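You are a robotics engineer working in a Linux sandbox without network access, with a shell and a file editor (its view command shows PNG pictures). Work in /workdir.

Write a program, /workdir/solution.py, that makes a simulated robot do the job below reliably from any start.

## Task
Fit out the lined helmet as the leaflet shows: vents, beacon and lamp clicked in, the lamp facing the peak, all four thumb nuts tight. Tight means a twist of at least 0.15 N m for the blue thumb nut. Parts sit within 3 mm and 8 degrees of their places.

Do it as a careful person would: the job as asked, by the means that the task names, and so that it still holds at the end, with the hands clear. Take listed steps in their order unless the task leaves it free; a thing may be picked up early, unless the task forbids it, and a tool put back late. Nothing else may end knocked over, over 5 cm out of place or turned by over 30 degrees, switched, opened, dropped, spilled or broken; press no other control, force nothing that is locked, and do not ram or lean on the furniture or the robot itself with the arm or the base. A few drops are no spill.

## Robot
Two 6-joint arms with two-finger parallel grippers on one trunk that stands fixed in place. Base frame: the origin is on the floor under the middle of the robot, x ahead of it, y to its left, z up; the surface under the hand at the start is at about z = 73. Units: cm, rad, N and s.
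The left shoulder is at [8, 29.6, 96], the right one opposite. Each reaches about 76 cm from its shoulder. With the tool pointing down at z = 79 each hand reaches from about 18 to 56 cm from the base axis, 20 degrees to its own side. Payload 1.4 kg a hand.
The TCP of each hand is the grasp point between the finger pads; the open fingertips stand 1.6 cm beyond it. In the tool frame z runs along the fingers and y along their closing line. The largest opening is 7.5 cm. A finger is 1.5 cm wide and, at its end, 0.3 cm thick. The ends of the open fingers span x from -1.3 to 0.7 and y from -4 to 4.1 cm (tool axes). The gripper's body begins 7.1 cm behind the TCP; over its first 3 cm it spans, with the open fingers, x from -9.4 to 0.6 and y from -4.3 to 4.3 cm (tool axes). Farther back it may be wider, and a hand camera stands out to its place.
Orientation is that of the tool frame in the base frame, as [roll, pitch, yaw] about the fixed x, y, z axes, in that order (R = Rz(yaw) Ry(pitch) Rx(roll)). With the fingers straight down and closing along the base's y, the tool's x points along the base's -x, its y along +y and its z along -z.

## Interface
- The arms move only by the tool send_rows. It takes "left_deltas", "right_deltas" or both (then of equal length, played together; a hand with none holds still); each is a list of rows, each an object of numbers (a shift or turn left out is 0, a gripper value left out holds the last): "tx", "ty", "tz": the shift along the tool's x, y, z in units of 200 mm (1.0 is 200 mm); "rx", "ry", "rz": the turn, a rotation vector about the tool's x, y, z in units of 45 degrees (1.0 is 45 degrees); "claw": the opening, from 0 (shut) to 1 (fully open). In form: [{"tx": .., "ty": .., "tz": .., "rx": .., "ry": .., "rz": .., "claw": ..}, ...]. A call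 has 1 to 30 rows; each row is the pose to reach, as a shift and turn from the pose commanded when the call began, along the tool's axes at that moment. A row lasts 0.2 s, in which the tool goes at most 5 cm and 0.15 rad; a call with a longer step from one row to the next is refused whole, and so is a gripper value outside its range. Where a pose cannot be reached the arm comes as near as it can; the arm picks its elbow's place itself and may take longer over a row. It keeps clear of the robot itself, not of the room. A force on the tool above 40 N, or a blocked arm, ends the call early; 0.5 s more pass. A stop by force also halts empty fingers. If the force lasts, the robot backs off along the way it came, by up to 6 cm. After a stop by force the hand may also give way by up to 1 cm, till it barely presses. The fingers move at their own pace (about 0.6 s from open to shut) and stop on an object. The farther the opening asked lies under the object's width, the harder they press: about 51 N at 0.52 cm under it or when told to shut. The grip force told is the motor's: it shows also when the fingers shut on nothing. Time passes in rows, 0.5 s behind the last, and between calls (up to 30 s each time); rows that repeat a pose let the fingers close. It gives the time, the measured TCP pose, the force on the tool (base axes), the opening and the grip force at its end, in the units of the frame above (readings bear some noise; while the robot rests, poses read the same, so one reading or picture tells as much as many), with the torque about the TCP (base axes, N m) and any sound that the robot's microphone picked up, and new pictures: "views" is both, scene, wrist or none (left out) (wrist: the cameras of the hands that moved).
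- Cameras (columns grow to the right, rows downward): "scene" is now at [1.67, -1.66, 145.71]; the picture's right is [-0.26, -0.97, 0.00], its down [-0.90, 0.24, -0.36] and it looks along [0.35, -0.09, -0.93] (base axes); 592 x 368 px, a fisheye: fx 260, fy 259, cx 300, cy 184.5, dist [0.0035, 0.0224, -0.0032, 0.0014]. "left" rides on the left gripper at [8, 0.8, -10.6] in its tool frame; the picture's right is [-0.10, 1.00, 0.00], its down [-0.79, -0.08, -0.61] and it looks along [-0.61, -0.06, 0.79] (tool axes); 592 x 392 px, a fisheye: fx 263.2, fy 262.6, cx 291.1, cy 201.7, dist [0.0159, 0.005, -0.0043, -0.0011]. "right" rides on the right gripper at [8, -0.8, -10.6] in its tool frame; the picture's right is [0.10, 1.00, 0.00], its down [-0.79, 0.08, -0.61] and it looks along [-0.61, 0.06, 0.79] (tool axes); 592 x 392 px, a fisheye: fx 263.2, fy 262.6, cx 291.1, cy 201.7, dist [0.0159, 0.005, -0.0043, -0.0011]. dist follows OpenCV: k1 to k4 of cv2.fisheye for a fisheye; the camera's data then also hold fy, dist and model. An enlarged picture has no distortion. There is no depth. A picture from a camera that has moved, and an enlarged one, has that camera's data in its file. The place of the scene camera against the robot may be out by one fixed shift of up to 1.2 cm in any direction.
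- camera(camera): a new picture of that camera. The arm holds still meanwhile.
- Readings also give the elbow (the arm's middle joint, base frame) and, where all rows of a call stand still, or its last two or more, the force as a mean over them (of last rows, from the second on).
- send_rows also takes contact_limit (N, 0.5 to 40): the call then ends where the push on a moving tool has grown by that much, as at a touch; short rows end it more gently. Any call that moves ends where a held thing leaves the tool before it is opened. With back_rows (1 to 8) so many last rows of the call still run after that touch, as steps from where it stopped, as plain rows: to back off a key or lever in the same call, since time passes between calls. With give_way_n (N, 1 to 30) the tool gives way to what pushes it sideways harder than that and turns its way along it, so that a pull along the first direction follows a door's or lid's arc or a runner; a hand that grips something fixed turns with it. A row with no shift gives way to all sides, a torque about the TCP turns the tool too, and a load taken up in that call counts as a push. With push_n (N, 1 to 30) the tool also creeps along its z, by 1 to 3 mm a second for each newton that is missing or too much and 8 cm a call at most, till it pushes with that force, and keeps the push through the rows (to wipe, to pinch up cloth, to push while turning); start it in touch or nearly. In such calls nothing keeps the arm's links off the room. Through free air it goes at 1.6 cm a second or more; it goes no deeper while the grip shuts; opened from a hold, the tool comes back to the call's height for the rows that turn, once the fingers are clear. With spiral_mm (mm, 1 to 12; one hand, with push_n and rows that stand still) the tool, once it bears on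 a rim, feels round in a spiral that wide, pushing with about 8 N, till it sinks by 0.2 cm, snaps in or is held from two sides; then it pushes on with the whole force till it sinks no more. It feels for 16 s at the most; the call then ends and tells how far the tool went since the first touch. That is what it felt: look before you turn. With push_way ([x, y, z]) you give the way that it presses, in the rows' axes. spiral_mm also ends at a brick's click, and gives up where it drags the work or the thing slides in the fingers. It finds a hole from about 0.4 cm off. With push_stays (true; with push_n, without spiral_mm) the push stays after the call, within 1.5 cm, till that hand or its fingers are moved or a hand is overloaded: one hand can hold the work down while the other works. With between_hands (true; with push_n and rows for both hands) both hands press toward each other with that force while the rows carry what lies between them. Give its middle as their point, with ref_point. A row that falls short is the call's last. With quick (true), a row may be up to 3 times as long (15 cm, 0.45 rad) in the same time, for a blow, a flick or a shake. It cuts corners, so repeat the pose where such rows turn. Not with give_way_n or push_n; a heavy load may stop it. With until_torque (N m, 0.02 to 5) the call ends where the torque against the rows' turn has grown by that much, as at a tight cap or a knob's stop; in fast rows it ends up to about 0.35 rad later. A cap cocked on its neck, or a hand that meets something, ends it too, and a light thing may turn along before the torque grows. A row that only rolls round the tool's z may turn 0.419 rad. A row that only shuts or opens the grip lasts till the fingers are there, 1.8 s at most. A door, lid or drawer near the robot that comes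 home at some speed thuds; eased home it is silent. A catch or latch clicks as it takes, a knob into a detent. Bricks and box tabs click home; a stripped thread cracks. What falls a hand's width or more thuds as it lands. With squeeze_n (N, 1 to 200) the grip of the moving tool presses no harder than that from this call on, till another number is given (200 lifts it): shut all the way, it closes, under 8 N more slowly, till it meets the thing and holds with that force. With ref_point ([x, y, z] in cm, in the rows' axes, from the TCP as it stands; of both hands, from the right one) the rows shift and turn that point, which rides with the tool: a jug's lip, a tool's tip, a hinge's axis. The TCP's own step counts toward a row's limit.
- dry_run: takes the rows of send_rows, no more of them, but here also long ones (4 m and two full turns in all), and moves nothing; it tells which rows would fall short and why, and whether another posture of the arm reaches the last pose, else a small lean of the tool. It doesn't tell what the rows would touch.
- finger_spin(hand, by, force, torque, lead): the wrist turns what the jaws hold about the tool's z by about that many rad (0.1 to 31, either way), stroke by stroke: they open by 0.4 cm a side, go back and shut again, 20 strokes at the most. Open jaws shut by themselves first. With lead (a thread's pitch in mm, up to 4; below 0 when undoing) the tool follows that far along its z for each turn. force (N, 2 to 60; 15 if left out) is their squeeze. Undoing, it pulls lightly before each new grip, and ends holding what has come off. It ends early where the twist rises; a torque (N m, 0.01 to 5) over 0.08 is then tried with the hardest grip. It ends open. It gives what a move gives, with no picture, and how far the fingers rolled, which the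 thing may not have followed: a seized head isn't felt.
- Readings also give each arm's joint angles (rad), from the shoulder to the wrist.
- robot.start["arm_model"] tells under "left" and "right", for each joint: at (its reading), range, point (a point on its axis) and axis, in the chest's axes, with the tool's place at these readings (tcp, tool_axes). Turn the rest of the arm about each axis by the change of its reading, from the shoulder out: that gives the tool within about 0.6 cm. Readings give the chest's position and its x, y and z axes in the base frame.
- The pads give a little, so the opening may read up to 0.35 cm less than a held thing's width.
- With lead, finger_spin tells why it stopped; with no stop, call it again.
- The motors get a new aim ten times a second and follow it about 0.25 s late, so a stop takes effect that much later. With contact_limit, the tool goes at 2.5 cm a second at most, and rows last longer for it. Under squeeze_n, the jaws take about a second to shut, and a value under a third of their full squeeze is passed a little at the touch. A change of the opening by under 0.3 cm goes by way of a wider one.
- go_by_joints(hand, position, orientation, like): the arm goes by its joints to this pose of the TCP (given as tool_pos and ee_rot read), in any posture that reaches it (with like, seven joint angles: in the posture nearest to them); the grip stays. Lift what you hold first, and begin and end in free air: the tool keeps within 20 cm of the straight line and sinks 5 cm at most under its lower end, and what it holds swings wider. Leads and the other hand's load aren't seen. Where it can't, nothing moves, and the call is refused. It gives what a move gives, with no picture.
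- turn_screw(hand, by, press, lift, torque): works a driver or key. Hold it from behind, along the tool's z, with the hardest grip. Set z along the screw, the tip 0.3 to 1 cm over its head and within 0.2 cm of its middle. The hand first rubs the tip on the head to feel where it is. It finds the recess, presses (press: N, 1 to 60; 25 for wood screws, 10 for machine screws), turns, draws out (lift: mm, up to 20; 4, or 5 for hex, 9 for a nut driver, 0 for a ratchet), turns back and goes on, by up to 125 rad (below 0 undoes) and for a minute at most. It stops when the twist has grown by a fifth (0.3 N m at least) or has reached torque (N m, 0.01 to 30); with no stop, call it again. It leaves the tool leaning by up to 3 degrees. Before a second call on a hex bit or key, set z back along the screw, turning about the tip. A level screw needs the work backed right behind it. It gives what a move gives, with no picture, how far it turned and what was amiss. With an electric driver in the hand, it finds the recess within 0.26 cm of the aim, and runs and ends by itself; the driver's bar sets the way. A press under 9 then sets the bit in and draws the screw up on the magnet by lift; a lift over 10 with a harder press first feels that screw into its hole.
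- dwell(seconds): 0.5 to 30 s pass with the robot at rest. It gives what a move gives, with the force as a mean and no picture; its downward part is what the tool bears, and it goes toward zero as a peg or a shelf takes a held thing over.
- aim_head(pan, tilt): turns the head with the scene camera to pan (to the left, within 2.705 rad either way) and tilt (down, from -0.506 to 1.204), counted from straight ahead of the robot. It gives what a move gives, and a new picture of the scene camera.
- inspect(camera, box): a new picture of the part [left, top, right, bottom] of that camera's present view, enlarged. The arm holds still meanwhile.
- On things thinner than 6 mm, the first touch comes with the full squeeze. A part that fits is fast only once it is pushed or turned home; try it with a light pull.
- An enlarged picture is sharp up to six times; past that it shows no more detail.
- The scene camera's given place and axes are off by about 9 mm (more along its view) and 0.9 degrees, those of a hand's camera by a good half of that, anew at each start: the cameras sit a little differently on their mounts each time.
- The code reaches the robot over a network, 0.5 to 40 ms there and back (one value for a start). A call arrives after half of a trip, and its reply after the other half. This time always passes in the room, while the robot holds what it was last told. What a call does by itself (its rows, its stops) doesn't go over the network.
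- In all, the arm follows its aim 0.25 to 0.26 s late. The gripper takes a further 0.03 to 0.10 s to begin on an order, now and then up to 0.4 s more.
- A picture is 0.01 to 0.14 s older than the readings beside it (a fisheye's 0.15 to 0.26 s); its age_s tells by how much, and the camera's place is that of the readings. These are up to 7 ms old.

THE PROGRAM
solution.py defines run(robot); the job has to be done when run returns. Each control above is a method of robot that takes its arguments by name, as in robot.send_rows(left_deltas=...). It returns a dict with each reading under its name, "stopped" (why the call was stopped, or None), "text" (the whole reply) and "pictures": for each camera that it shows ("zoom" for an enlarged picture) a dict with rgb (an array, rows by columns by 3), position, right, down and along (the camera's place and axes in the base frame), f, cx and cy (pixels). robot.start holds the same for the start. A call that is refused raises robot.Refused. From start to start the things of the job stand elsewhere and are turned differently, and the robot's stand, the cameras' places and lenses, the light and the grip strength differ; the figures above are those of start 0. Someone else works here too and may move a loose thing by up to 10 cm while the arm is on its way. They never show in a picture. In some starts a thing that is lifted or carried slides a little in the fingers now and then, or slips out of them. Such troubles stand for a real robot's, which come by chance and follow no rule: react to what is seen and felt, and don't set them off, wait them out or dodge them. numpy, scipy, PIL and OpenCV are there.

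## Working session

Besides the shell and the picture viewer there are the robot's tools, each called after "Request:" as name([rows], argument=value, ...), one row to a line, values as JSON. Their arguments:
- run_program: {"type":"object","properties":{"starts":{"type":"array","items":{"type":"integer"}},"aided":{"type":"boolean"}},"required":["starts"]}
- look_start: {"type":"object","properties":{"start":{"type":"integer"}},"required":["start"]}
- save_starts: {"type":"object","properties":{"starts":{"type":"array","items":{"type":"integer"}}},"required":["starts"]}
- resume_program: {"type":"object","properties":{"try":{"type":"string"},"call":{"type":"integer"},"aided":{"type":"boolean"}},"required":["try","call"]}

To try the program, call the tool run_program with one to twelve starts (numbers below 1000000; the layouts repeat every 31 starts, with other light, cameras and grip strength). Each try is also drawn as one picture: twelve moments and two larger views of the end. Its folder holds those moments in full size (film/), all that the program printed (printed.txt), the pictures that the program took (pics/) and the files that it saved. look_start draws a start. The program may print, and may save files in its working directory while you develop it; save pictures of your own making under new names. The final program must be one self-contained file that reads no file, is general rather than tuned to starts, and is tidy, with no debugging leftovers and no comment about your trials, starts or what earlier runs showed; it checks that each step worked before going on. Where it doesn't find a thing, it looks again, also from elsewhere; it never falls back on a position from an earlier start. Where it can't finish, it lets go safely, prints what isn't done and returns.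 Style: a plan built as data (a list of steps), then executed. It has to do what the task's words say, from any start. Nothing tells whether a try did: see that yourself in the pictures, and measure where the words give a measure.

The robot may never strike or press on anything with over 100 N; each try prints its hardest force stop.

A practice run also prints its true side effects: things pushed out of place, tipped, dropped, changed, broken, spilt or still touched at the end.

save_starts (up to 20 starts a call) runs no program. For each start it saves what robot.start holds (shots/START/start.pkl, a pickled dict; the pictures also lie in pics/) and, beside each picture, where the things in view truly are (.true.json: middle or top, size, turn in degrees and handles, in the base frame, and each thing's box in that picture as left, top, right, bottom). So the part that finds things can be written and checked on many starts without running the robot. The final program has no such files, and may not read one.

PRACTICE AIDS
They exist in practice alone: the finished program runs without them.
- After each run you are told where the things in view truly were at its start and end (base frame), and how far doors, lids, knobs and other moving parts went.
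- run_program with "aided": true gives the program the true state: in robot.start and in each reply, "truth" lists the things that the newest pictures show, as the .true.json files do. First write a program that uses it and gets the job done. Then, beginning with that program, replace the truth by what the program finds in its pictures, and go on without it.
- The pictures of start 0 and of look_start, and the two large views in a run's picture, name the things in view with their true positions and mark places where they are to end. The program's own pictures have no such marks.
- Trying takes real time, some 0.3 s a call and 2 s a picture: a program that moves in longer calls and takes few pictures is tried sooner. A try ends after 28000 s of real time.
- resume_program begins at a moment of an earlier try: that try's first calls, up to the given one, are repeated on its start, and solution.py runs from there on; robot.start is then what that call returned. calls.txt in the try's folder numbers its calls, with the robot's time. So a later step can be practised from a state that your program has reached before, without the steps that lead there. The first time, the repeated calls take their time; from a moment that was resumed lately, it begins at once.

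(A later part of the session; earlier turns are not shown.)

```bash
cd /workdir && cat src/h_skills.py
```

```text
# ---------------------------------------------------------------------------- handling parts

def refit(thing, picture, spread, blockers, axes=np.eye(3), start=None):
    """Fits a part near its known pose. The spread holds for its middle."""
    middle, shape = pose(thing.kind.middle), thing.kind.vivid if thing.middle[2] > ON_HELMET else thing.kind.shape
    fit = fit_edges(moved(shape, inv(middle)), thing.frame @ middle, picture, spread, axes, blockers,
                    (0.15 + max(spread[:3]), 0.3, 0.2, 0.15, 0.1, 0.05), None if start is None else start @ middle)
    return Fit(fit.frame @ inv(middle), fit.support, fit.edges)


def settled(thing, frame):
    """A part's newly found pose, spun like its old one and laid flat where it nearly lies so."""
    kind = thing.kind
    turn = kind.like(frame[:3, :3], thing.frame[:3, :3])
    if norm(rotvec(kind.topple(turn))) < 5 * DEG:
        turn = kind.topple(turn) @ turn
    return pose(carry(frame, kind.middle), turn) @ pose(-kind.middle)


def widest(arm, tool, width, obstacles, most=AMPLE):
    """The widest opening that leaves the fingers room at a pose."""
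    openings = width + np.linspace(most, SNUG, 7)
    room = arm.room(np.tile(arm.solve(tool)[0], (7, 1)), openings, obstacles, 0.4)
    return openings[np.argmax(room >= np.minimum(room[-1], 0.4) - 0.03)]


def vantage(bench, arm, thing, tool, opening):
    """A roomy pose of the tool, as near to a given one as may be, from which the hand's camera sees a part.

    After looks that missed their part, it is sought farther off. The beacon's dome alone does not show how it lies.
    """
    shares = np.linspace(np.clip(0.25 * (bench.misses - 1), 0, 0.6), 1, 1200)[:, None]
    tools = nudged(tool, RANDOM.normal(shares * (0, 0, 8, 0, 0, 0), shares * np.repeat([5, 0.5], 3)))
    q, slack = arm.solve(tools)
    for other in tools[(slack > 0.04) & (arm.room(q, opening, bench.obstacles(arm), 1) > 0.8)]:
        view, blockers = Picture(arm.lens, other @ arm.mount), bench.screens(arm, other, opening) + bench.others(thing)
        is_end_on = thing.kind is BEACON and angle(view.eye - thing.middle, thing.frame[:3, 2]) < 35 * DEG
        if not is_end_on and in_sight(view, thing, blockers):
            return other
    return tool


def watch(bench, arm, thing, tool, opening=None):
    """Brings a hand near a pose and looks at a part from there. Gives the step to how it truly lies."""
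    bench.park(but=arm)
    arm.go(vantage(bench, arm, thing, tool, opening or arm.opening), bench.obstacles(arm), opening)
    picture = arm.look(ball(thing.middle, thing.kind.radius + 1.5))
    fit = locate(thing.kind, picture, thing.middle, 1.5, bench.screens(arm) + bench.others(thing), thing.frame[:3, :3])
    bench.misses = bench.misses + 1 if fit.support < 0.45 else 0
    if bench.misses:
        bench.loose.remove(thing)
        known = list(bench.loose)
        bench.survey([ball(thing.middle, 13)], arm)
        for found in [other for other in bench.lying_about(thing.kind) if other not in known][:1]:
            bench.loose[bench.loose.index(found)], thing.frame, thing.is_exact = thing, found.frame, False
        return np.full(6, np.inf)
    seen = Thing(thing.kind, settled(thing, fit.frame))
    turn = thing.kind.difference(seen.frame[:3, :3], thing.frame[:3, :3])
    thing.is_exact &= norm(seen.middle - thing.middle) < 1 and turn < 6 * DEG
    if thing.is_exact and fit.support > 0.65:
        arm.calibration.learn([seen.middle], [thing.middle])
        seen.frame = settled(thing, arm.camera @ inv(picture.frame) @ fit.frame)
    before, thing.frame = thing.frame, grounded(thing.kind, seen.frame, arm.camera[:3, 3])
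    return step_between(before, thing.frame)


def shove(bench, thing, push, leeway):
    """Pushes a part, if it lies where it was thought to, and looks where it has gone."""
    arm, lift = push.arm, way_up(push.tool, push.way)
    arm.grip(0)
    step = watch(bench, arm, thing, shifted(push.tool, lift))
    if norm(step[:3]) < 0.3 + leeway and norm(step[3:]) < 20 * DEG:
        arm.go(shifted(push.tool, lift), bench.obstacles(arm))
        arm.glide(push.tool, pace=0.4)
        thing.frame, thing.is_exact = shifted(thing.frame, push.length * push.way), False
        arm.glide(shifted(push.tool, (push.length + RUN_UP) * push.way), pace=0.2)
        arm.back_off(-RUN_UP * push.way)
        arm.back_off(lift)
        watch(bench, arm, thing, arm.tool)


def approach(bench, transfer, leeway):
    """Brings a hand over a part and looks at it. Tells whether the grasp that was planned will do."""
    arm, thing, opening = transfer.arm, transfer.thing, transfer.width + AMPLE
    tool = thing.frame @ transfer.grasp
    lift = 4 * way_back(tool)
    step = watch(bench, arm, thing, shifted(tool, lift), opening)
    tool = thing.frame @ transfer.grasp
    q, slack = arm.solve(shifted(tool, np.outer([0, 0.5], lift)))
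    room = arm.room(q, transfer.width + SNUG, bench.obstacles(arm, but=thing), 0.5, caution=3)
    if norm(step[:3]) > 0.8 or norm(step[3:]) > 0.15 + leeway or slack.min() < 0.035 or room.min() < 0.05 - leeway / 3:
        return False
    if norm(step_between(arm.tool, shifted(tool, lift)) * np.repeat([1, 10], 3)) > 1.5:
        arm.go(shifted(tool, lift / 2), bench.obstacles(arm))
    return True


def sight_part(bench, arm, thing):
    """Where the hand's camera finds the part that the fingers are about to take, unless it is hidden."""
    blockers = bench.screens(arm) + bench.others(thing) + SURFACES[1:]
    for doubt, enough in ((1, 0.6), (3, 0.4)):
        picture = arm.look(ball(thing.middle, thing.kind.radius + 0.5))
        fit = refit(thing, picture, np.r_[0.3, 0.3, doubt * np.array([0.1, 0.005, 0.005, 0.015])], blockers)
        if fit.edges >= 20 and fit.support > enough:
            return settled(thing, fit.frame)
        if fit.edges < 35:
            return thing.frame
        arm.rest()
    raise Trouble(f"the {thing.kind.name} is not where it was")


def take_hold(bench, arm, thing, grasp, width):
    """Steers the fingers round a part by sight and shuts them. Gives the part's pose in the tool."""
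    kind, tool = thing.kind, thing.frame @ grasp
    opening = widest(arm, tool, width, bench.obstacles(arm))
    arm.glide(shifted(tool, 1.8 * way_back(tool)), opening=opening)
    for stage in range(4):
        frame = sight_part(bench, arm, thing)
        tool, thing.frame = frame @ grasp, grounded(kind, frame, arm.camera[:3, 3])
        gap = carry(tool, PAD) - carry(arm.tool, PAD)
        if stage == 0:
            arm.glide(shifted(tool, 0.05 * Z), pace=0.4)
        elif norm(gap) > 0.17 and stage < 3:
            arm.inch(carry(arm.tool, PAD), gap, [1, 3, 4])
        else:
            break
    arm.grip(0, squeeze=12)
    arm.grip(0)
    if abs(arm.opening + 0.15 - width) > 0.4:
        arm.grip(opening)
        raise Trouble(f"the fingers missed the {kind.name}")
    return shifted(inv(grasp), gap @ arm.tool[:3, :3] * (1, 0, 1))


def pick(bench, transfer):
    arm, thing = transfer.arm, transfer.thing
    bench.loose.remove(thing)
    arm.load = Thing(thing.kind, take_hold(bench, arm, thing, transfer.grasp, transfer.width))
    arm.taken_at = thing.frame @ transfer.grasp
    arm.back_off(4 * way_back(arm.tool))
    check_load(bench, arm)


def let_go(bench, arm, way):
    arm.glide(arm.tool)
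    arm.load = None
    arm.grip(arm.opening + 0.45)
    arm.grip(widest(arm, arm.tool, arm.opening - 0.3, bench.obstacles(arm)) + 0.1)
    arm.back_off(way)


def set_down(bench, arm, tool):
    """Puts the held part on the bench, with the tool as near to a pose as the bench lets it."""
    lowest = np.r_[carry(arm.load.frame, arm.load.kind.points), hand_balls(arm.opening)[0]]
    tool = shifted(tool, -Z * clearances(SURFACES, carry(tool, lowest), 0).min())
    arm.go(shifted(tool, 3.5 * way_back(tool)), bench.obstacles(arm))
    arm.glide(shifted(tool, 0.6 * Z))
    arm.glide(shifted(tool, -0.1 * Z), pace=0.2)
    thing = Thing(arm.load.kind, tool @ arm.load.frame)
    let_go(bench, arm, 4 * way_back(tool))
    bench.loose.append(thing)


def check_load(bench, arm):
    """Looks how the part sits in the fingers now, and tells whether it is made out.

    A change counts only if it explains the picture clearly better.
    """
    kind, tool = arm.load.kind, arm.tool
    if arm.opening < 0.5:
        arm.load = None
        raise Trouble(f"the {kind.name} slipped out of the fingers")
    thing, blockers = Thing(kind, tool @ arm.load.frame), bench.screens(arm.holding(None))
    picture, spread = arm.look(ball(thing.middle, kind.radius + 0.5)), np.array([0.12, 0.05, 0.12, 0.01, 0.04, 0.01])
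    fits = [(0, refit(thing, picture, spread / 1000, blockers, tool[:3, :3])),
            (0.05, refit(thing, picture, spread, blockers, tool[:3, :3]))]
    if fits[1][1].support < 0.75:
        patch = Patch(picture, kind, thing.middle, 1.5, blockers)
        for _, turn in likely_turns(patch, about(tool[:3, 1], range(-60, 61, 6)) @ thing.frame[:3, :3], 4):
            start = pose(picture.eye + patch.range * patch.match(turn)[1] - turn @ kind.middle, turn)
            fit = refit(thing, picture, (0.6, 0.1, 0.6, 0.06, 0.4, 0.06), blockers, tool[:3, :3], start)
            fits.append((0.17 if fit.support > 0.62 else 1, fit))
    fit = max(fits, key=lambda entry: entry[1].support - entry[0])[1]
    if fit.support > 0.4 and fit.edges > 25:
        arm.load.frame = inv(tool) @ fit.frame
    return fit.support > 0.4


# ---------------------------------------------------------------------------- calibration

def fingertips(arm):
    """Where the hand's camera sees the fingertips: pairs of a point of the tool and a ray in the camera's axes."""
    pictures, openings = [], []
    arm.travel(PARKED - 0.55 * np.eye(6)[3], [])
    for opening in (WIDE_OPEN, 1.6, 4.4):
        arm.grip(opening)
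        pictures.append(arm.look(carry(arm.tool, [(0.6, y, 1.6) for y in (-5.5, 5.5)])))
        openings.append(arm.opening)
    shades = np.array([cv2.GaussianBlur(picture.rgb.mean(2), (0, 0), 1) for picture in pictures])
    behind, pairs = shades.max(0), []
    for picture, shade, opening in zip(pictures, shades, openings):
        black = np.median(shade[shade < 0.75 * behind])
        mask = (shade < (behind + black) / 2) & (shade < 0.85 * behind)
        _, labels, stats, middles = cv2.connectedComponentsWithStats(mask.astype(np.uint8))
        largest = np.argsort(-stats[1:, cv2.CC_STAT_AREA])[:2] + 1
        for side, label in zip((-1, 1), sorted(largest, key=lambda label: middles[label, 0])):
            rows, columns = np.nonzero(labels == label)
            pixel = np.array([columns[rows < rows.min() + 2].mean(), rows.min() - 0.5])
            pairs.append(((0.6, side * (opening / 2 + 0.18), 1.6), picture.rays(pixel) @ picture.frame[:3, :3]))
    return np.array(pairs)


class Calibration:
    """Learns the errors of an arm's readings and of its camera's mount from what that camera sees."""
    SPREAD = np.repeat([0.6, 0.012, 0.035, 1, 0.015, 0.003], [3, 3, 6, 3, 4, 2])

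    def __init__(self, arm, stand):
        self.arm, self.stand, self.tips = arm, stand, fingertips(arm)
        self.errors, self.sights = np.zeros(len(self.SPREAD)), np.zeros((0, 12))
        self.learn([], [])

    def misfit(self, errors):
        arm, (joints, seen, true) = self.arm, np.split(self.sights, (6, 9), axis=1)
        arm.mount, arm.offsets, arm.sag = nudged(MOUNTS[arm.name], errors[:6]), errors[6:12], errors[15:19]
        arm.stand = nudged(np.eye(4), np.r_[errors[12:15], errors[19:], 0]) @ self.stand
        gaps = [errors / self.SPREAD / 2, (unit(carry(inv(arm.mount), self.tips[:, 0])) - self.tips[:, 1]) / 0.001]
        if len(joints):
            gaps.append((carry(arm.tool_at(joints) @ arm.mount, seen[:, None])[:, 0] - true) / 0.1)
        return np.concatenate(gaps, axis=None)

    def learn(self, seen, true):
        """Takes in that some points, as the camera now sees them, truly lie elsewhere."""
        for point, place in zip(seen, true):
            self.sights = np.vstack([self.sights, np.r_[self.arm.joints, carry(inv(self.arm.camera), point), place]])
        self.errors = least_squares(self.misfit, self.errors, x_scale=self.SPREAD, loss="soft_l1").x
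        self.misfit(self.errors)


def spread_out(points, count):
    """The numbers of some points that lie far apart, beginning with the one in the middle."""
    chosen = [norm(points - points.mean(0), axis=1).argmin()]
    while len(chosen) < min(count, len(points)):
        chosen.append(norm(points[:, None] - points[chosen], axis=2).min(1).argmax())
    return chosen


def calibrate(bench, name):
    """Shows a hand's camera its fingers, the helmet from several sides and parts all over the bench."""
    arm, views = next(arm for arm in bench.arms if arm.name == name), 0
    arm.calibration = Calibration(arm, bench.stand)
    choices, steep = viewpoints(arm, CROWN + 2 * Y, bench.obstacles(arm), (21, 30), 5, count=8000)
    choices = choices[steep > min(0.55, np.median(steep))]
    choices, marks = choices[spread_out(choices / (choices.std(0) + 0.05), 14)], CROWN + 18 * circle(3)
    for q in [choices[0], *sorted(choices[1:7], key=lambda q: q[5]), *choices[7:]]:
        arm.travel(q, bench.obstacles(arm), WIDE_OPEN)
        arm.rest()
        picture, doubt = arm.look(CROWN + 2 * Y + 9.5 * circle(12)), 1 if views < 2 else 0.5
        fit = seek_helmet(picture, np.eye(4), np.repeat([1.3, 0.035], 3) * doubt, fingers(arm.tool, arm.opening))
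        if fit.support > 0.55 and fit.edges > 120:
            arm.calibration.learn(carry(fit.frame, marks), marks)
            views += 1
        if views == 7:
            break
    if views < 4:
        raise Trouble(f"the {name} hand's camera does not make out the helmet")
    things = [thing for thing in bench.loose if thing.is_exact and arm.side * thing.middle[1] < 10]
    for number in spread_out(np.array([CROWN, *(thing.middle for thing in things)]), 5):
        if number:
            thing = things[number - 1]
            choices, steep = viewpoints(arm, thing.middle, bench.obstacles(arm), (17, 22), 2.5)
            if len(choices) and thing in bench.loose:
                watch(bench, arm, thing, arm.tool_at(choices[np.abs(steep - 0.75).argmin()]), WIDE_OPEN)
    bench.park()
```

```bash
cd /workdir && cat src/g_plan.py
```

```text
# ---------------------------------------------------------------------------- choosing grasps

TIP_CORNERS = np.array([(x, 0, FINGER[0][0]) for x in FINGER[0][1:3]])
SNUG, AMPLE = 0.6, 1.8
REGRASP_COST = 3
SEAT_LEANS = np.array([0, 2, 5, 8])
STROKE_STEP = 7.5
RUN_UP = 0.5


@dataclass(eq=False)
class Seat:
    """A part's place on the helmet, and how far the part goes down from where it first can touch."""
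    frame: np.ndarray
    depth: float


@dataclass
class Transfer:
    """One pick and place: the tool's pose in the part, and the part's pose on the bench or at last on its seat."""
    thing: Thing
    arm: Arm
    grasp: np.ndarray
    width: float
    target: np.ndarray
    is_last: bool
    cost: float


@dataclass
class Shove:
    """One push along the bench: where the tool starts, and which way and how far the part goes."""
    arm: Arm
    tool: np.ndarray
    way: np.ndarray
    length: float
    cost: float


@cache
def grasps(kind):
    """The tool's poses in a part, by grasp and spin, with the grips that they use."""
    found = {}
    for number, grip in enumerate(kind.grips):
        ahead = np.cross(grip.closing, Y if grip.closing is X else X)
        for side, pitch in product((1, -1), range(0, 360, 5)):
            closing = side * grip.closing
            turn = np.c_[np.cross(closing, ahead), closing, ahead] @ about(Y, pitch)
            place, tips = np.array(grip.centre, float), (TIP_CORNERS - PAD) @ turn[2]
            if turn[2, 2] < -0.3:
                place[2] = max(place[2], grip.band[0] - tips.min())
            elif turn[2, 2] > 0.3:
                place[2] = min(place[2], grip.band[1] - tips.max())
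            tool = pose(place, turn) @ pose(-PAD)
            points, radii = hand_balls(grip.width + SNUG)
            if clearances(kind.shape, carry(tool, points), radii, 1).min() > 0.1:
                found.setdefault((number, *(turn[2] if kind.is_round else turn).round(3).ravel()), (tool, grip))
    tools, grips = zip(*found.values())
    return pose(turn=kind.spins) @ np.array(tools)[:, None], grips


def way_back(tool):
    """The way by which the hand comes to the bench and leaves it."""
    return unit(Z - tool[..., :3, 2])


def awkwardness(arm, tools, widths, retreat, obstacles=None):
    """How near poses of the tool come to the arm's limits and to obstacles; infinite where it fails."""
    q, slack = arm.solve(np.array([tools, shifted(tools, retreat)]))
    slack = slack.min(0)
    cost = np.where(slack > 0.06, 2 * ramp(slack, 0.35, 0.06) ** 2 + 0.5 * angle(tools[:, :3, 2], -Z) ** 2, np.inf)
    for tool in arm.shunned:
        is_near = norm((tools - tool)[:, :3, 3], axis=1) < 2.5
        cost += 2.5 * is_near * ramp(norm((tools - tool)[:, :3, :3], axis=(1, 2)), 1.4, 0.4)
    if obstacles is not None:
        for angles, spare, least in ((q[0], SNUG, 0.1), (q.mean(0), SNUG, 0.1), (q[1], SNUG, 0.1), (q[0], AMPLE, -9)):
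            open_ = np.flatnonzero(np.isfinite(cost))
            room = arm.room(angles[open_], widths[open_] + spare, obstacles, 0.5, caution=3) if len(open_) else 0
            cost[open_] += np.where(room > least, 0.7 * ramp(room, 0.5, max(least, -0.2)), np.inf)
    return cost


def sockets_in_view(arm, tools, widths):
    """How many of the helmet's sockets the hand's camera sees past the fingers."""
    eye = arm.mount[:3, 3]
    sights = carry(inv(tools), [(x, y, SOCKET_HEIGHT) for x, y, _ in SOCKETS]) - eye
    _, y, z = np.moveaxis(eye + sights * (0.6 - eye[0]) / np.minimum(sights[..., :1], -0.1), -1, 0)
    return ((z > 3) | (z > -5) & (np.abs(y) > widths[:, None] / 2 + 1.5 - 0.45 * z)).sum(1)


def grasp_costs(arm, kind, frames, obstacles=None, seat=None):
    """The cost of each grasp and spin of a part, at poses that differ only in place and heading."""
    tools, grips = grasps(kind)
    widths = np.array([grip.width for grip in grips])
    down = tools[..., :3, :3].swapaxes(-1, -2) @ -frames[0, 2, :3]
    usable = (down[..., 2] > 0.5) & (np.abs(down[..., 1]) < (0.7 if obstacles else 0.4))
    grasp, spin = np.nonzero(usable & np.array([[grip.fits or seat is None] for grip in grips]))
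    placed = (frames[:, None] @ tools[grasp, spin]).reshape(-1, 4, 4)
    retreat = 4 * way_back(placed) if seat is None else (seat.depth + 1.2) * Z
    cost = awkwardness(arm, placed, np.tile(widths[grasp], len(frames)), retreat, obstacles)
    cost += 4 * placed[:, 2, 1] ** 2 + np.tile(np.array([grip.cost for grip in grips])[grasp], len(frames))
    if seat is not None:
        rise = np.arcsin(unit(carry(placed, arm.mount[:3, 3]) - frames[0, :3, 3])[:, 2])
        cost += 10 * ramp(rise, 40 * DEG, 10 * DEG) ** 2 + np.where(rise > 10 * DEG, 0, np.inf)
        cost += 1.5 * kind.is_round * ramp(rise, 60 * DEG, 80 * DEG)
        cost += 6 * ramp(sockets_in_view(arm, placed, widths[grasp]), 4, 0) ** 3
    costs = np.full((len(frames), *usable.shape), np.inf)
    costs[:, grasp, spin] = cost.reshape(len(frames), -1)
    return costs


def free_places(bench, thing):
    """Points of the bench, well away from its edges, where a part may be set down to be taken anew."""
    points = np.array(list(product(np.arange(-15, 13, 2.5), np.arange(-52.5, 50, 2.5), [0.0])))
    points[:, 2] = floor_under(points)
    size = min(thing.kind.radius, 3)
    floors = floor_under(points[:, None] + (size + 0.9) * circle(8))
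    points = points[(floors == points[:, 2:]).all(1) & (points[:, 2] <= BOARD_TOP)]
    room = clearances(neighbours(bench, thing), points + 0.7 * Z, size, thing.kind.radius + 1)
    places = []
    for number in np.argsort(norm(points, axis=1) / 100 - room - points[:, 2]):
        if room[number] > 1.2 and all(norm(points[number] - place) > 8 for place in places):
            places.append(points[number])
    return places[:20]


def neighbours(bench, thing):
    return bench.others(thing) + PEGS + SURFACES[2:] + HELMET[:1] + [bench.leaflet]


def lies_free(bench, thing, frame):
    """Whether a part at a pose would lie on one level and clear of everything else."""
    points = carry(frame, thing.kind.hull.points)
    return np.ptp(floor_under(points)) == 0 and clearances(neighbours(bench, thing), points, 0).min() > 1


def grasp_table(bench, thing, frames, seat=None):
    """The costs of holding a part at some poses, clear of obstacles: by pose, by arm and grasp, and by spin."""
    return np.hstack([grasp_costs(arm.holding(None), thing.kind, frames, bench.obstacles(arm, thing, parked=True), seat)
                      for arm in bench.arms])


def plan_chain(bench, thing, ends, targets=None):
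    """The first transfer of the cheapest chain to a good hold on a part; its cost is infinite if there is none.

    The ends tell by arm and grasp what it costs to end with that hold, the targets where the tool then goes.
    """
    kind, (tools, grips) = thing.kind, grasps(thing.kind)
    by_spin = grasp_table(bench, thing, thing.frame[None])[0]
    take, places = by_spin.min(1), free_places(bench, thing)

    def transfer(column, target, is_last, cost):
        arm, grasp = divmod(column, len(grips))
        tool = tools[grasp, by_spin[column].argmin()]
        return Transfer(thing, bench.arms[arm], tool, grips[grasp].width, target @ inv(tool), is_last, cost)

    column = (take + ends).argmin()
    best = transfer(column, np.eye(4) if targets is None else targets[column], True, (take + ends).min())
    if places and best.cost > take.min() + REGRASP_COST + ends.min():
        groups = [np.array([kind.lying(turn, place) for turn in kind.headings(rest, 30) for place in places])
                  for rest in kind.rests]
        frames, spins = np.concatenate(groups), {}
        table = np.block([[grasp_costs(arm, kind, group).min(2) for arm in bench.arms] for group in groups]) + 0.6
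        if kind.radius > 3:
            table[[not lies_free(bench, thing, frame) for frame in frames]] = np.inf
        for _ in range(120):
            onward = ends
            for _ in range(3):
                by_way_of = table + REGRASP_COST + (table + onward).min(1, keepdims=True)
                onward = np.minimum(onward, by_way_of.min(0))
            number, column = np.unravel_index((take + by_way_of).argmin(), table.shape)
            cost = take[column] + by_way_of[number, column]
            if cost >= best.cost:
                break
            if number in spins:
                return transfer(column, frames[number] @ tools[column % len(grips), spins[number][column]], False, cost)
            checked = grasp_table(bench, thing, frames[[number]])[0]
            table[number], spins[number] = checked.min(1), checked.argmin(1)
    return best


def plan_seating(bench, thing, seat):
    """The first transfer toward a seat. If that is hard to reach, the part may lean some degrees toward the robot."""
    frames = nudged(seat.frame, np.outer(SEAT_LEANS, np.r_[0, 0, 0, -DEG * Y]))
    costs = np.hstack([grasp_table(bench, thing, bench.helmet @ frame[None], seat)[0] + lean
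                       for frame, lean in zip(frames, SEAT_LEANS)])
    tools = np.hstack([frame @ np.tile(grasps(thing.kind)[0], (2, 1, 1, 1)) for frame in frames])
    return plan_chain(bench, thing, costs.min(1), tools[np.arange(len(costs)), costs.argmin(1)])


def choose_transfer(bench, kind, plan):
    """The transfer of the handiest part of a kind. Those by the helmet go first, before more is in their way."""
    things = bench.lying_about(kind)
    near = [thing for thing in things if abs(thing.middle[1]) < 22]
    behind = [thing for thing in near if thing.middle[0] > 0]
    return min(map(plan, behind or near or things), key=lambda transfer: transfer.cost)


def plan_hold(bench, thing, seat):
    """The best hold on a part that stands in its seat, a little higher than to pick it up."""
    (tools, grips), costs = grasps(thing.kind), grasp_table(bench, thing, bench.helmet @ seat.frame[None], seat)
    arm, grasp, spin = np.unravel_index(costs.argmin(), (2, *tools.shape[:2]))
    if np.isinf(costs.min()):
        raise Trouble(f"no hand can press the {thing.kind.name}")
    return bench.arms[arm], shifted(tools[grasp, spin], 0.2 * Z), grips[grasp].width


def plan_stroke(bench, nut, seat):
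    """The arm that best turns a nut on its stud, and the tool's poses in the nut through one clockwise stroke."""
    tools, choices = grasps(NUT)[0], []
    costs = grasp_table(bench, nut, bench.helmet @ seat.frame[None], seat)[0]
    for count in range(2, 10):
        windows = np.arange(len(ROUND))[:, None] - np.arange(count)
        total = costs[:, windows].mean(2) + 0.3 * costs[:, windows].max(2) + 8 / (count - 1)
        choices.append((total.min(), count, *np.unravel_index(total.argmin(), (2, *tools.shape[:2]))))
    cost, count, arm, grasp, first = min(choices)
    if np.isinf(cost):
        raise Trouble("no hand can turn the thumb nut")
    return bench.arms[arm], pose(turn=about(Z, np.arange(2 * count - 1) * -STROKE_STEP)) @ tools[grasp, first]


# ---------------------------------------------------------------------------- choosing shoves

def take_costs(bench, thing, shifts=np.zeros((1, 3))):
    """How hard a part would be to take if it were shifted by so much."""
    return grasp_table(bench, thing, shifted(thing.frame, shifts)).min((1, 2))


def free_run(bench, thing, way):
    """How far a part can slide one way before it meets something or an edge."""
    points, lengths = carry(thing.frame, thing.kind.hull.points[::3]), np.arange(0, 22, 0.25)
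    floor = floor_under(thing.middle)
    around = neighbours(bench, thing) + WALLS + [solid for solid in SURFACES if solid.bounds[1][2] > floor]
    room = clearances(around, points + lengths[:, None, None] * way, 0, 1).min(1)
    free = (room > min(room[0], 0) - 0.05) & (floor_under(thing.middle + np.outer(lengths + 0.7, way)) == floor)
    return lengths[np.minimum.accumulate(free)].max(initial=0)


def ways_out(bench, thing):
    """Shifts that would make a part clearly easier to take even if it strays a little, each with its cost."""
    enough, found = take_costs(bench, thing)[0] - 1, []
    for way in circle(12):
        run = free_run(bench, thing, way)
        lengths = np.minimum(run, [length for length in (0, 1, 2, 3.2, 4.8, 7, 10, 14, 20) if run >= 0.75 * length])
        costs = take_costs(bench, thing, np.outer(lengths, way)) + lengths / 8
        choices = [(take_costs(bench, thing, length * way + 0.35 * circle(3)).clip(0, 7).mean() + length / 8, length)
                   for cost, length in sorted(zip(costs, lengths))[:2] if cost < enough]
        found += [(cost, length * way) for cost, length in sorted(choices)[:1] if cost < enough]
    return sorted(found, key=lambda aim: aim[0])


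def touching(thing, way, probe, height, turns):
    """Poses of the tool at which some of its points touch a part from behind, and how poorly each would push."""
    axes, under = np.c_[way, np.cross(Z, way), Z], np.r_[thing.middle[:2], floor_under(thing.middle)]
    part = (carry(thing.frame, thing.kind.points) - under) @ axes
    ahead, aside, up = np.moveaxis(probe @ (np.swapaxes(turns, 1, 2) @ axes), -1, 0)
    lift = height - up.min(1)
    low, lowest = (up + lift[:, None] < max(level, height + 0.4) for level in (part[:, 2].max(), 0))
    front, foot = (np.where(some, ahead, -np.inf).max(1) for some in (low, lowest))
    face = low & (ahead > front[:, None] - 0.25)
    left, right = np.where(face, aside, -np.inf).max(1), np.where(face, aside, np.inf).min(1)
    places = under + np.c_[part[:, 0].min() - front, -(left + right) / 2, lift] @ axes.T
    return pose(places, turns), 2 * ramp(left - right, 3, 0.3) ** 2 + 3 * ramp(front - foot, 0.2, 1.2)


def way_up(tool, way):
    """The way by which the hand leaves the bench without catching a part that it has pushed."""
    back = way_back(tool)
    return 3 * unit(back - np.multiply.outer(np.maximum(back @ way, 0), way))


def best_shove(bench, arm, load, thing, shift):
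    """Searches the turns of the tool for the best one to shove a part with; the cost is infinite if none does."""
    way, obstacles = unit(shift), bench.obstacles(arm, but=thing, parked=True)
    opening, height = (RAKE_GRIP.width, 0.6) if load else (0, 0.4)
    finger = np.linspace(FINGER_POINTS[:24], FINGER_POINTS[6:30], 3, endpoint=False).reshape(-1, 3) + Y * opening / 2
    probe = np.concatenate([finger, finger * (1, -1, 1), *([carry(load.frame, load.kind.samples)] if load else [])])
    turns = Rotation.random(6000, random_state=RANDOM).as_matrix()
    turns = turns[turns[:, 2, 2] < -0.2]
    for spread in (0.12, 0.06, 0.03, 0.015, 0):
        tools, costs = touching(thing, way, probe, height, turns)
        tools = shifted(tools, np.array([-RUN_UP * way, shift])[:, None])
        q, slack = arm.solve(np.r_[tools, shifted(tools, way_up(tools, way))])
        slack, room = slack.min(0), np.full(len(turns), -9.0)
        some = np.argsort(-np.minimum(slack, 0.1), kind="stable")[:500]
        room[some] = arm.holding(load).room(q[:, some], opening, obstacles, height, caution=3).min(0)
        fault = np.maximum(0.06 - slack, 0) * 5 + np.maximum(0.1 - room, 0)
        costs += ramp(slack, 0.3, 0.06) + 1.5 * ramp(room, height, 0.1) + 50 * fault + 9 * (fault > 0)
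        best = np.argsort(costs)[:15]
        turns = np.r_[turns[best], rot(RANDOM.normal(0, spread, (150, 3))) @ turns[np.tile(best, 10)]]
    return Shove(arm, tools[0, best[0]], way, norm(shift), np.inf if fault[best[0]] else costs[best[0]])


def plan_shove(bench, thing, aims, hands):
    """The best first shove on one of the ways out, by one of some pairs of an arm and its load."""
    best = Shove(None, None, None, 0, np.inf)
    for (cost, shift), (arm, load), share in product(aims, hands, (1, 0.3)):
        handicap = cost - aims[0][0] + 2 * (share < 1)
        if handicap < best.cost:
            shove = best_shove(bench, arm, load, thing, unit(shift) * min(norm(shift), share * (5 if load else 3)))
            shove.cost += handicap
            best = min(best, shove, key=lambda shove: shove.cost)
    return best


def rake_costs(bench, thing, aims):
    """By arm and grasp, how poorly the rail would shove a part if it stuck out ahead of the fingers."""
    tools, grips = grasps(RAIL)
    costs = np.full((2, len(grips)), np.inf)
    for (side, arm), pitch in product(enumerate(bench.arms), (35, 45)):
        chosen = np.isclose(tools[:, 0, 0, 2], np.sin(pitch * DEG)) & (tools[:, 0, 2, 2] < 0) & (tools[:, 0, 0, 0] < 0)
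        for grasp in np.flatnonzero(chosen & [grip is RAKE_GRIP for grip in grips]):
            costs[side, grasp] = plan_shove(bench, thing, aims, [(arm, Thing(RAIL, inv(tools[grasp, 0])))]).cost
    return costs.ravel()
```

```bash
cd /workdir && cat src/i_fitting.py src/j_job.py
```

```text
# ---------------------------------------------------------------------------- fitting parts

THREAD_LENGTH, NEARLY_DOWN = 0.47, 0.22
TIGHT, IDLE_TWIST = 0.15, 0.04


def sight_helmet(bench, arm, focus, blockers=()):
    """Where the hand's camera finds the helmet, and the picture, which also shows a point of it."""
    picture = arm.look(carry(bench.helmet, np.r_[ball(focus, 2), CROWN + circle(8) * (6.5, 5, 0)]))
    blockers = [*blockers, *fingers(arm.tool, arm.opening), *(moved(arm.load.shape, arm.tool) if arm.load else [])]
    fit = refind_helmet(picture, bench.helmet, bench.fitted, (0.15, 0.15, 0.1, 0.003, 0.003, 0.008), blockers)
    if fit.edges < 25:
        return bench.helmet, picture
    if fit.support < 0.4:
        raise Trouble("the helmet is not made out from the hand")
    if fit.support > 0.6 and fit.edges > 200:
        bench.helmet = levelled(fit.frame)
    return fit.frame, picture


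def offset(bench, arm, target):
    """From the held part to its place on the helmet, as the hand's camera sees it."""
    helmet, _ = sight_helmet(bench, arm, target[:3, 3])
    return (helmet @ target - arm.tool @ arm.load.frame)[:3, 3]


def line_up(bench, arm, target, depth):
    """Brings the held part just over its seat, then lowers it into the mouth with the shoulder alone."""
    arm.glide(shifted(bench.helmet @ target, (depth + 0.45) * Z) @ inv(arm.load.frame), pace=0.4)
    for tolerance in (0.05, 0.06, 0.07, 0.08, 0.09, 0.1, 0.12, np.inf):
        gap = offset(bench, arm, target) + depth * Z
        place = carry(arm.tool, arm.load.frame[:3, 3])
        rise = arm.levers(place)[1] / arm.levers(place)[1, 2]
        aside = gap - rise * gap[2]
        if gap[2] > -0.06 and tolerance < 1:
            arm.inch(place, rise * (gap[2] + 0.35), [1])
        elif norm(aside) > tolerance:
            arm.inch(place, aside, [1, 3, 4])
        else:
            break
    arm.inch(place, rise * (gap[2] - 0.35), [1])


def lower_in(bench, arm, target, depth, height):
    """Feeds the held part into its seat till it stands no higher than so far over it. Gives the way that is left."""
    arm.heard = ""
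    for aside in (np.zeros(3), np.zeros(3), *0.15 * circle(5)):
        if not check_load(bench, arm):
            raise Trouble(f"the {arm.load.kind.name} is not made out in the fingers")
        line_up(bench, arm, shifted(target, aside), depth)
        gap, stirs = offset(bench, arm, target), 0
        while stirs < 3:
            arm.glide(shifted(arm.tool, np.maximum(gap, (-9, -9, -0.6))), pace=0.2, press=1)
            before, gap = gap, offset(bench, arm, target)
            if gap[2] > -height and norm(gap[:2]) < 0.25 or "snap" in arm.heard:
                return gap
            if gap[2] < before[2] + 0.2:
                stirs += 1
                loop = circle(8) * (0.1 + 0.08 * stirs) + gap * (1, 1, 0)
                arm.follow(shifted(arm.tool, loop), press=1.5)
        arm.back_off((gap[2] + depth + 1) * Z)
    raise Trouble(f"the {arm.load.kind.name} does not go into its seat")


def clear_of(kind):
    """The way up that takes the fingertips above a fitted part."""
    return (kind.points[:, 2].max() + 1.3) * Z


def leave_fitted(bench, arm, frame, play):
    """Lets go of a part on the helmet and checks that it stays so near to a pose. If not, it counts as loose."""
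    thing = Thing(arm.load.kind, frame)
    let_go(bench, arm, clear_of(thing.kind))
    bench.fitted.append(thing)
    seen, helmet = measure(bench, arm, thing)
    if norm((seen - frame)[:3, 3]) > play or thing.kind.difference(seen[:3, :3], frame[:3, :3]) > 12 * DEG:
        bench.fitted.remove(thing)
        bench.loose.append(Thing(thing.kind, helmet @ seen))
        raise Trouble(f"the {thing.kind.name} does not sit right")


def measure(bench, arm, thing, spread=(0.2, 0.2, 0.1, 0.05, 0.05, 0.05)):
    """The pose of a fitted part on the helmet, and the helmet's pose, as the hand's camera sees them."""
    with bench.without(thing):
        helmet, picture = sight_helmet(bench, arm, thing.middle, [thing.hull.moved(bench.helmet)])
        blockers = fingers(arm.tool, arm.opening) + moved(bench.tall_things(), helmet @ inv(bench.helmet))
    fit = refit(Thing(thing.kind, helmet @ thing.frame), picture, spread, blockers)
    if fit.support < 0.35:
        raise Trouble(f"the {thing.kind.name} is not seen in its place")
    return inv(helmet) @ fit.frame, helmet


def bear_down(arm, way, forces):
    """Presses the held part the rest of its way, harder and harder till it snaps or the fingers meet the helmet."""
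    home = shifted(arm.tool, way)
    with suppress(Trouble):
        for force in forces:
            if "snap" not in arm.heard:
                arm.glide(home, pace=0.2, press=force)
        arm.glide(shifted(home, (arm.tool - home)[:3, 3]))


def plug_in(bench, arm, target, seat):
    """Presses a vent, the beacon or the lamp into its socket. It is never pulled back, for the helmet would follow."""
    try:
        bear_down(arm, lower_in(bench, arm, target, seat.depth, seat.depth - 0.05), (9, 13, 17))
    except Trouble:
        if "snap" not in arm.heard:
            raise
    if "snap" not in arm.heard:
        return leave_fitted(bench, arm, shifted(seat.frame, 0.4 * Z), 0.55)
    bench.fitted.append(Thing(arm.load.kind, seat.frame, is_fast=True))
    with bench.without(bench.fitted[-1]):
        let_go(bench, arm, clear_of(arm.load.kind))


def press_home(bench, thing, seat):
    """Takes a part that has not snapped in anew and presses it harder."""
    arm, grasp, width = plan_hold(bench, thing, seat)
    bench.park(but=arm)
    with arm.trying(bench.helmet @ seat.frame @ grasp):
        arm.go(shifted(bench.helmet @ seat.frame @ grasp, 2 * Z), bench.obstacles(arm), width + 1)
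        arm.heard = ""
        for force in (12, 15, 18):
            seen, helmet = measure(bench, arm, thing)
            with bench.without(thing):
                take_hold(bench, arm, Thing(thing.kind, helmet @ pose(seen[:3, 3], seat.frame[:3, :3])), grasp, width)
                bear_down(arm, (seat.frame - seen)[:3, 3], (force, force + 4))
                let_go(bench, arm, clear_of(thing.kind))
            if "snap" in arm.heard:
                return
        if measure(bench, arm, thing)[0][2, 3] > seat.frame[2, 3] + 0.15:
            raise Trouble(f"the {thing.kind.name} does not click in")


def put_on_studs(bench, arm, target, seat):
    """Lays the rail or the peak over its two studs."""
    gap = lower_in(bench, arm, target, seat.depth, 0.5)
    arm.glide(shifted(arm.tool, gap), pace=0.2, press=1)
    leave_fitted(bench, arm, seat.frame, 0.6)


def start_nut(bench, arm, target, seat):
    """Sets a thumb nut on its stud."""
    lower_in(bench, arm, target, seat.depth, (THREAD_LENGTH + seat.depth) / 2)
    leave_fitted(bench, arm, shifted(seat.frame, THREAD_LENGTH * Z), 0.6)


def turn_once(arm, tools, height):
    """Grips a thumb nut at some height over its seat and turns it by a stroke or till it is tight.

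    Gives the poses that lead back, and the twist at the end.
    """
    at, twist, last = 0, 0, len(tools) - 1
    press = 2 * (height > THREAD_LENGTH - 0.07)
    arm.grip(0)
    while at < last and twist < 2 * TIGHT:
        onward = min(at + (last if height > NEARLY_DOWN else 4 if twist < 0.7 * TIGHT else 1), last)
        arm.follow(tools[at + 1:onward + 1], press=press)
        at, twist = onward, arm.twist() - IDLE_TWIST
    if press:
        arm.glide(arm.tool)
    return tools[at - 1::-1], twist


def tighten(bench, nut, seat):
    """Runs a thumb nut down stroke by stroke, till it twists back clearly harder than is asked for."""
    arm, stroke = plan_stroke(bench, nut, seat)
    tools, spread = bench.helmet @ seat.frame @ stroke, (0.03, 0.03, 0.2, 0.03, 0.03, 0.03)
    bench.park(but=arm)
    opening = min(widest(arm, tool, 2.2, bench.obstacles(arm, but=nut), 1.4) for tool in tools)
    with arm.trying(tools[len(tools) // 2]):
        arm.go(shifted(tools[0], (seat.depth + 1.2) * Z), bench.obstacles(arm), opening)
        for _ in range(16):
            seen, helmet = measure(bench, arm, nut, spread)
            height = seen[2, 3] - seat.frame[2, 3]
            nut.frame = shifted(seat.frame, np.clip(height, 0, THREAD_LENGTH) * Z)
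            tools = helmet @ pose(seen[:3, 3]) @ stroke
            arm.glide(tools[0], pace=0.4)
            for _ in range(round(np.clip(7 * height, 0.7, 1.5) * 360 / STROKE_STEP / (len(tools) - 1))):
                back, twist = turn_once(arm, tools, height)
                if twist >= 2 * TIGHT and height <= NEARLY_DOWN:
                    let_go(bench, arm, clear_of(NUT))
                    if measure(bench, arm, nut, spread)[0][2, 3] > seat.frame[2, 3] + 0.2:
                        raise Trouble("the thumb nut is stuck above its seat")
                    return
                arm.grip(opening)
                arm.follow(back)
                if twist > 3 * TIGHT:
                    break
        raise Trouble("the thumb nut does not get tight")


# ---------------------------------------------------------------------------- the job

def fetch(bench, kind, plan):
    """Takes up a part. If need be it is first sought, shoved within reach, or set down and taken anew."""
    for count in range(25):
        if bench.missing(kind):
            search(bench, [kind])
        if not bench.lying_about(kind):
            raise Trouble(f"a {kind.name} is not to be found")
        transfer = choose_transfer(bench, kind, plan)
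        if np.isinf(transfer.cost):
            if not bring_near(bench, transfer.thing):
                break
            continue
        with transfer.arm.trying(transfer.thing.frame @ transfer.grasp):
            if approach(bench, transfer, leeway=0.07 * (count % 5)):
                pick(bench, transfer)
                if transfer.is_last:
                    return transfer
                set_down(bench, transfer.arm, transfer.target @ inv(transfer.arm.load.frame))
    raise Trouble(f"no hand can take the {kind.name}")


def bring_near(bench, thing):
    """Shoves a part to where it is easier to take, and tells whether there was a way to.

    Where the fingertips would do that poorly, the rail serves as a rake.
    """
    arms, aims, count = bench.arms, ways_out(bench, thing), 0
    rails = [rail for rail in bench.lying_about(RAIL) if rail is not thing]
    bare = plan_shove(bench, thing, aims, [(arm, None) for arm in arms]).cost
    if rails and bare > 2:
        costs = rake_costs(bench, thing, aims)
        plan = partial(plan_chain, bench, ends=2 * costs)
        if costs.min() < bare - 1 and np.isfinite(plan(rails[0]).cost):
            arms = [fetch(bench, RAIL, plan).arm]
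    while count < 10 and thing in bench.loose:
        push = plan_shove(bench, thing, aims, [(arm, arm.load) for arm in arms])
        if np.isinf(push.cost):
            break
        shove(bench, thing, push, leeway=0.1 * (count % 3))
        aims = [(cost, shift) for cost, shift in ways_out(bench, thing) if unit(shift) @ push.way > -0.6]
        count += 1
    if arms[0].load:
        check_load(bench, arms[0])
        set_down(bench, arms[0], arms[0].taken_at)
    return count > 0


def gather(bench):
    """Seeks the parts that are hidden from the head, and brings those nearer that a hand can hardly take."""
    if any(map(bench.missing, KIT)):
        search(bench)
    for thing in list(bench.loose):
        for _ in range(3):
            if thing in bench.loose and take_costs(bench, thing) > 3.5 and not bring_near(bench, thing):
                break


def fit_part(bench, kind, seat, put, fasten):
    """Puts a part in its seat unless one is there already, and makes it fast."""
    if not bench.fitted_at(seat):
        transfer = fetch(bench, kind, partial(plan_seating, bench, seat=seat))
        arm, over = transfer.arm, shifted(bench.helmet @ transfer.target, (seat.depth + 1.1) * Z)
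        with arm.trying(bench.helmet @ transfer.target @ transfer.grasp):
            arm.go(over @ inv(arm.load.frame), bench.obstacles(arm))
            put(bench, arm, transfer.target, seat)
    thing = bench.fitted_at(seat)
    if fasten and not thing.is_fast:
        fasten(bench, thing, seat)
        thing.frame, thing.is_fast = seat.frame, True


@dataclass(eq=False)
class Step:
    title: str
    skill: object
    details: tuple

    def is_undone(self, bench):
        """Whether the part that this step fits is off its seat or loose on it."""
        if self.skill is not fit_part:
            return False
        _, seat, _, fasten = self.details
        return not bench.fitted_at(seat) or bool(fasten) and not bench.fitted_at(seat).is_fast


def fitting(title, kind, place, depth, put, fasten=None):
    seat = Seat(pose(place, about(Z, 0 if kind.is_round else -90)), depth)
    return Step(title, fit_part, (kind, seat, put, fasten))


PLAN = [
    Step("find the helmet and the parts", look_round, ()),
    Step("learn where the left hand truly is", calibrate, ("left",)),
    Step("learn where the right hand truly is", calibrate, ("right",)),
    Step("bring every part within reach", gather, ()),
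    fitting("click in the far front vent", VENT, (5.2, -2.8, 14.24), 0.78, plug_in, press_home),
    fitting("click in the far rear vent", VENT, (5.2, 3.2, 14.24), 0.78, plug_in, press_home),
    fitting("click in the near front vent", VENT, (-5.2, -2.8, 14.24), 0.78, plug_in, press_home),
    fitting("click in the near rear vent", VENT, (-5.2, 3.2, 14.24), 0.78, plug_in, press_home),
    fitting("click in the beacon", BEACON, (0, 9.4, 14.24), 0.78, plug_in, press_home),
    fitting("lay the rail on its studs", RAIL, (0, 0, 14.8), 1.8, put_on_studs),
    fitting("screw the rail's rear thumb nut tight", NUT, (0, 4.2, 15.7), 0.9, start_nut, tighten),
    fitting("screw the rail's front thumb nut tight", NUT, (0, -4.2, 15.7), 0.9, start_nut, tighten),
    fitting("lay the peak on its studs", PEAK, (0, -9, 13), 2.1, put_on_studs),
    fitting("screw the peak's far thumb nut tight", NUT, (3.8, -9, 14.2), 0.9, start_nut, tighten),
    fitting("screw the peak's near thumb nut tight", NUT, (-3.8, -9, 14.2), 0.9, start_nut, tighten),
    fitting("click in the lamp, facing the peak", LAMP, (0, 0, 15.78), 0.72, plug_in, press_home),
    Step("check that every part is in its place", look_round, ()),
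]


def make_safe(bench):
    """Frees both hands, puts what they hold back on the bench and parks them. A part that is stuck is left."""
    for arm in bench.arms:
        arm.rest()
        if arm.opening < 0.5:
            arm.load = None
        elif not arm.load and arm.is_gripping:
            arm.grip(arm.opening + 1)
        if arm.room(arm.joints, arm.opening, bench.obstacles(arm)) < 1:
            way = 3 * (Z if carry(arm.tool, PAD)[2] > ON_HELMET else way_back(arm.tool))
            arm.back_off(way)
            if arm.load and arm.is_held_back():
                let_go(bench, arm, way)
        if arm.load:
            set_down(bench, arm, arm.taken_at)
    bench.park()


def carry_out(bench, step, attempts=6):
    """Does a step, after each mishap from a fresh look. Tells whether it got done."""
    for attempt in range(attempts):
        try:
            if attempt:
                make_safe(bench)
                look_round(bench)
            step.skill(bench, *step.details)
            return True
        except Exception as trouble:
            print(f"{step.title}: {trouble}")
    return False


def run(robot):
    bench, due = Bench(robot), PLAN
    for _ in range(2 * len(PLAN)):
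        if not due or not carry_out(bench, due[0]):
            break
        bench.heed_pops()
        due = [step for step in PLAN if step in due[1:] or step.is_undone(bench)]
    if due:
        print("Not done: " + "; ".join(step.title for step in due))
    carry_out(bench, Step("clear the hands", make_safe, ()))
```

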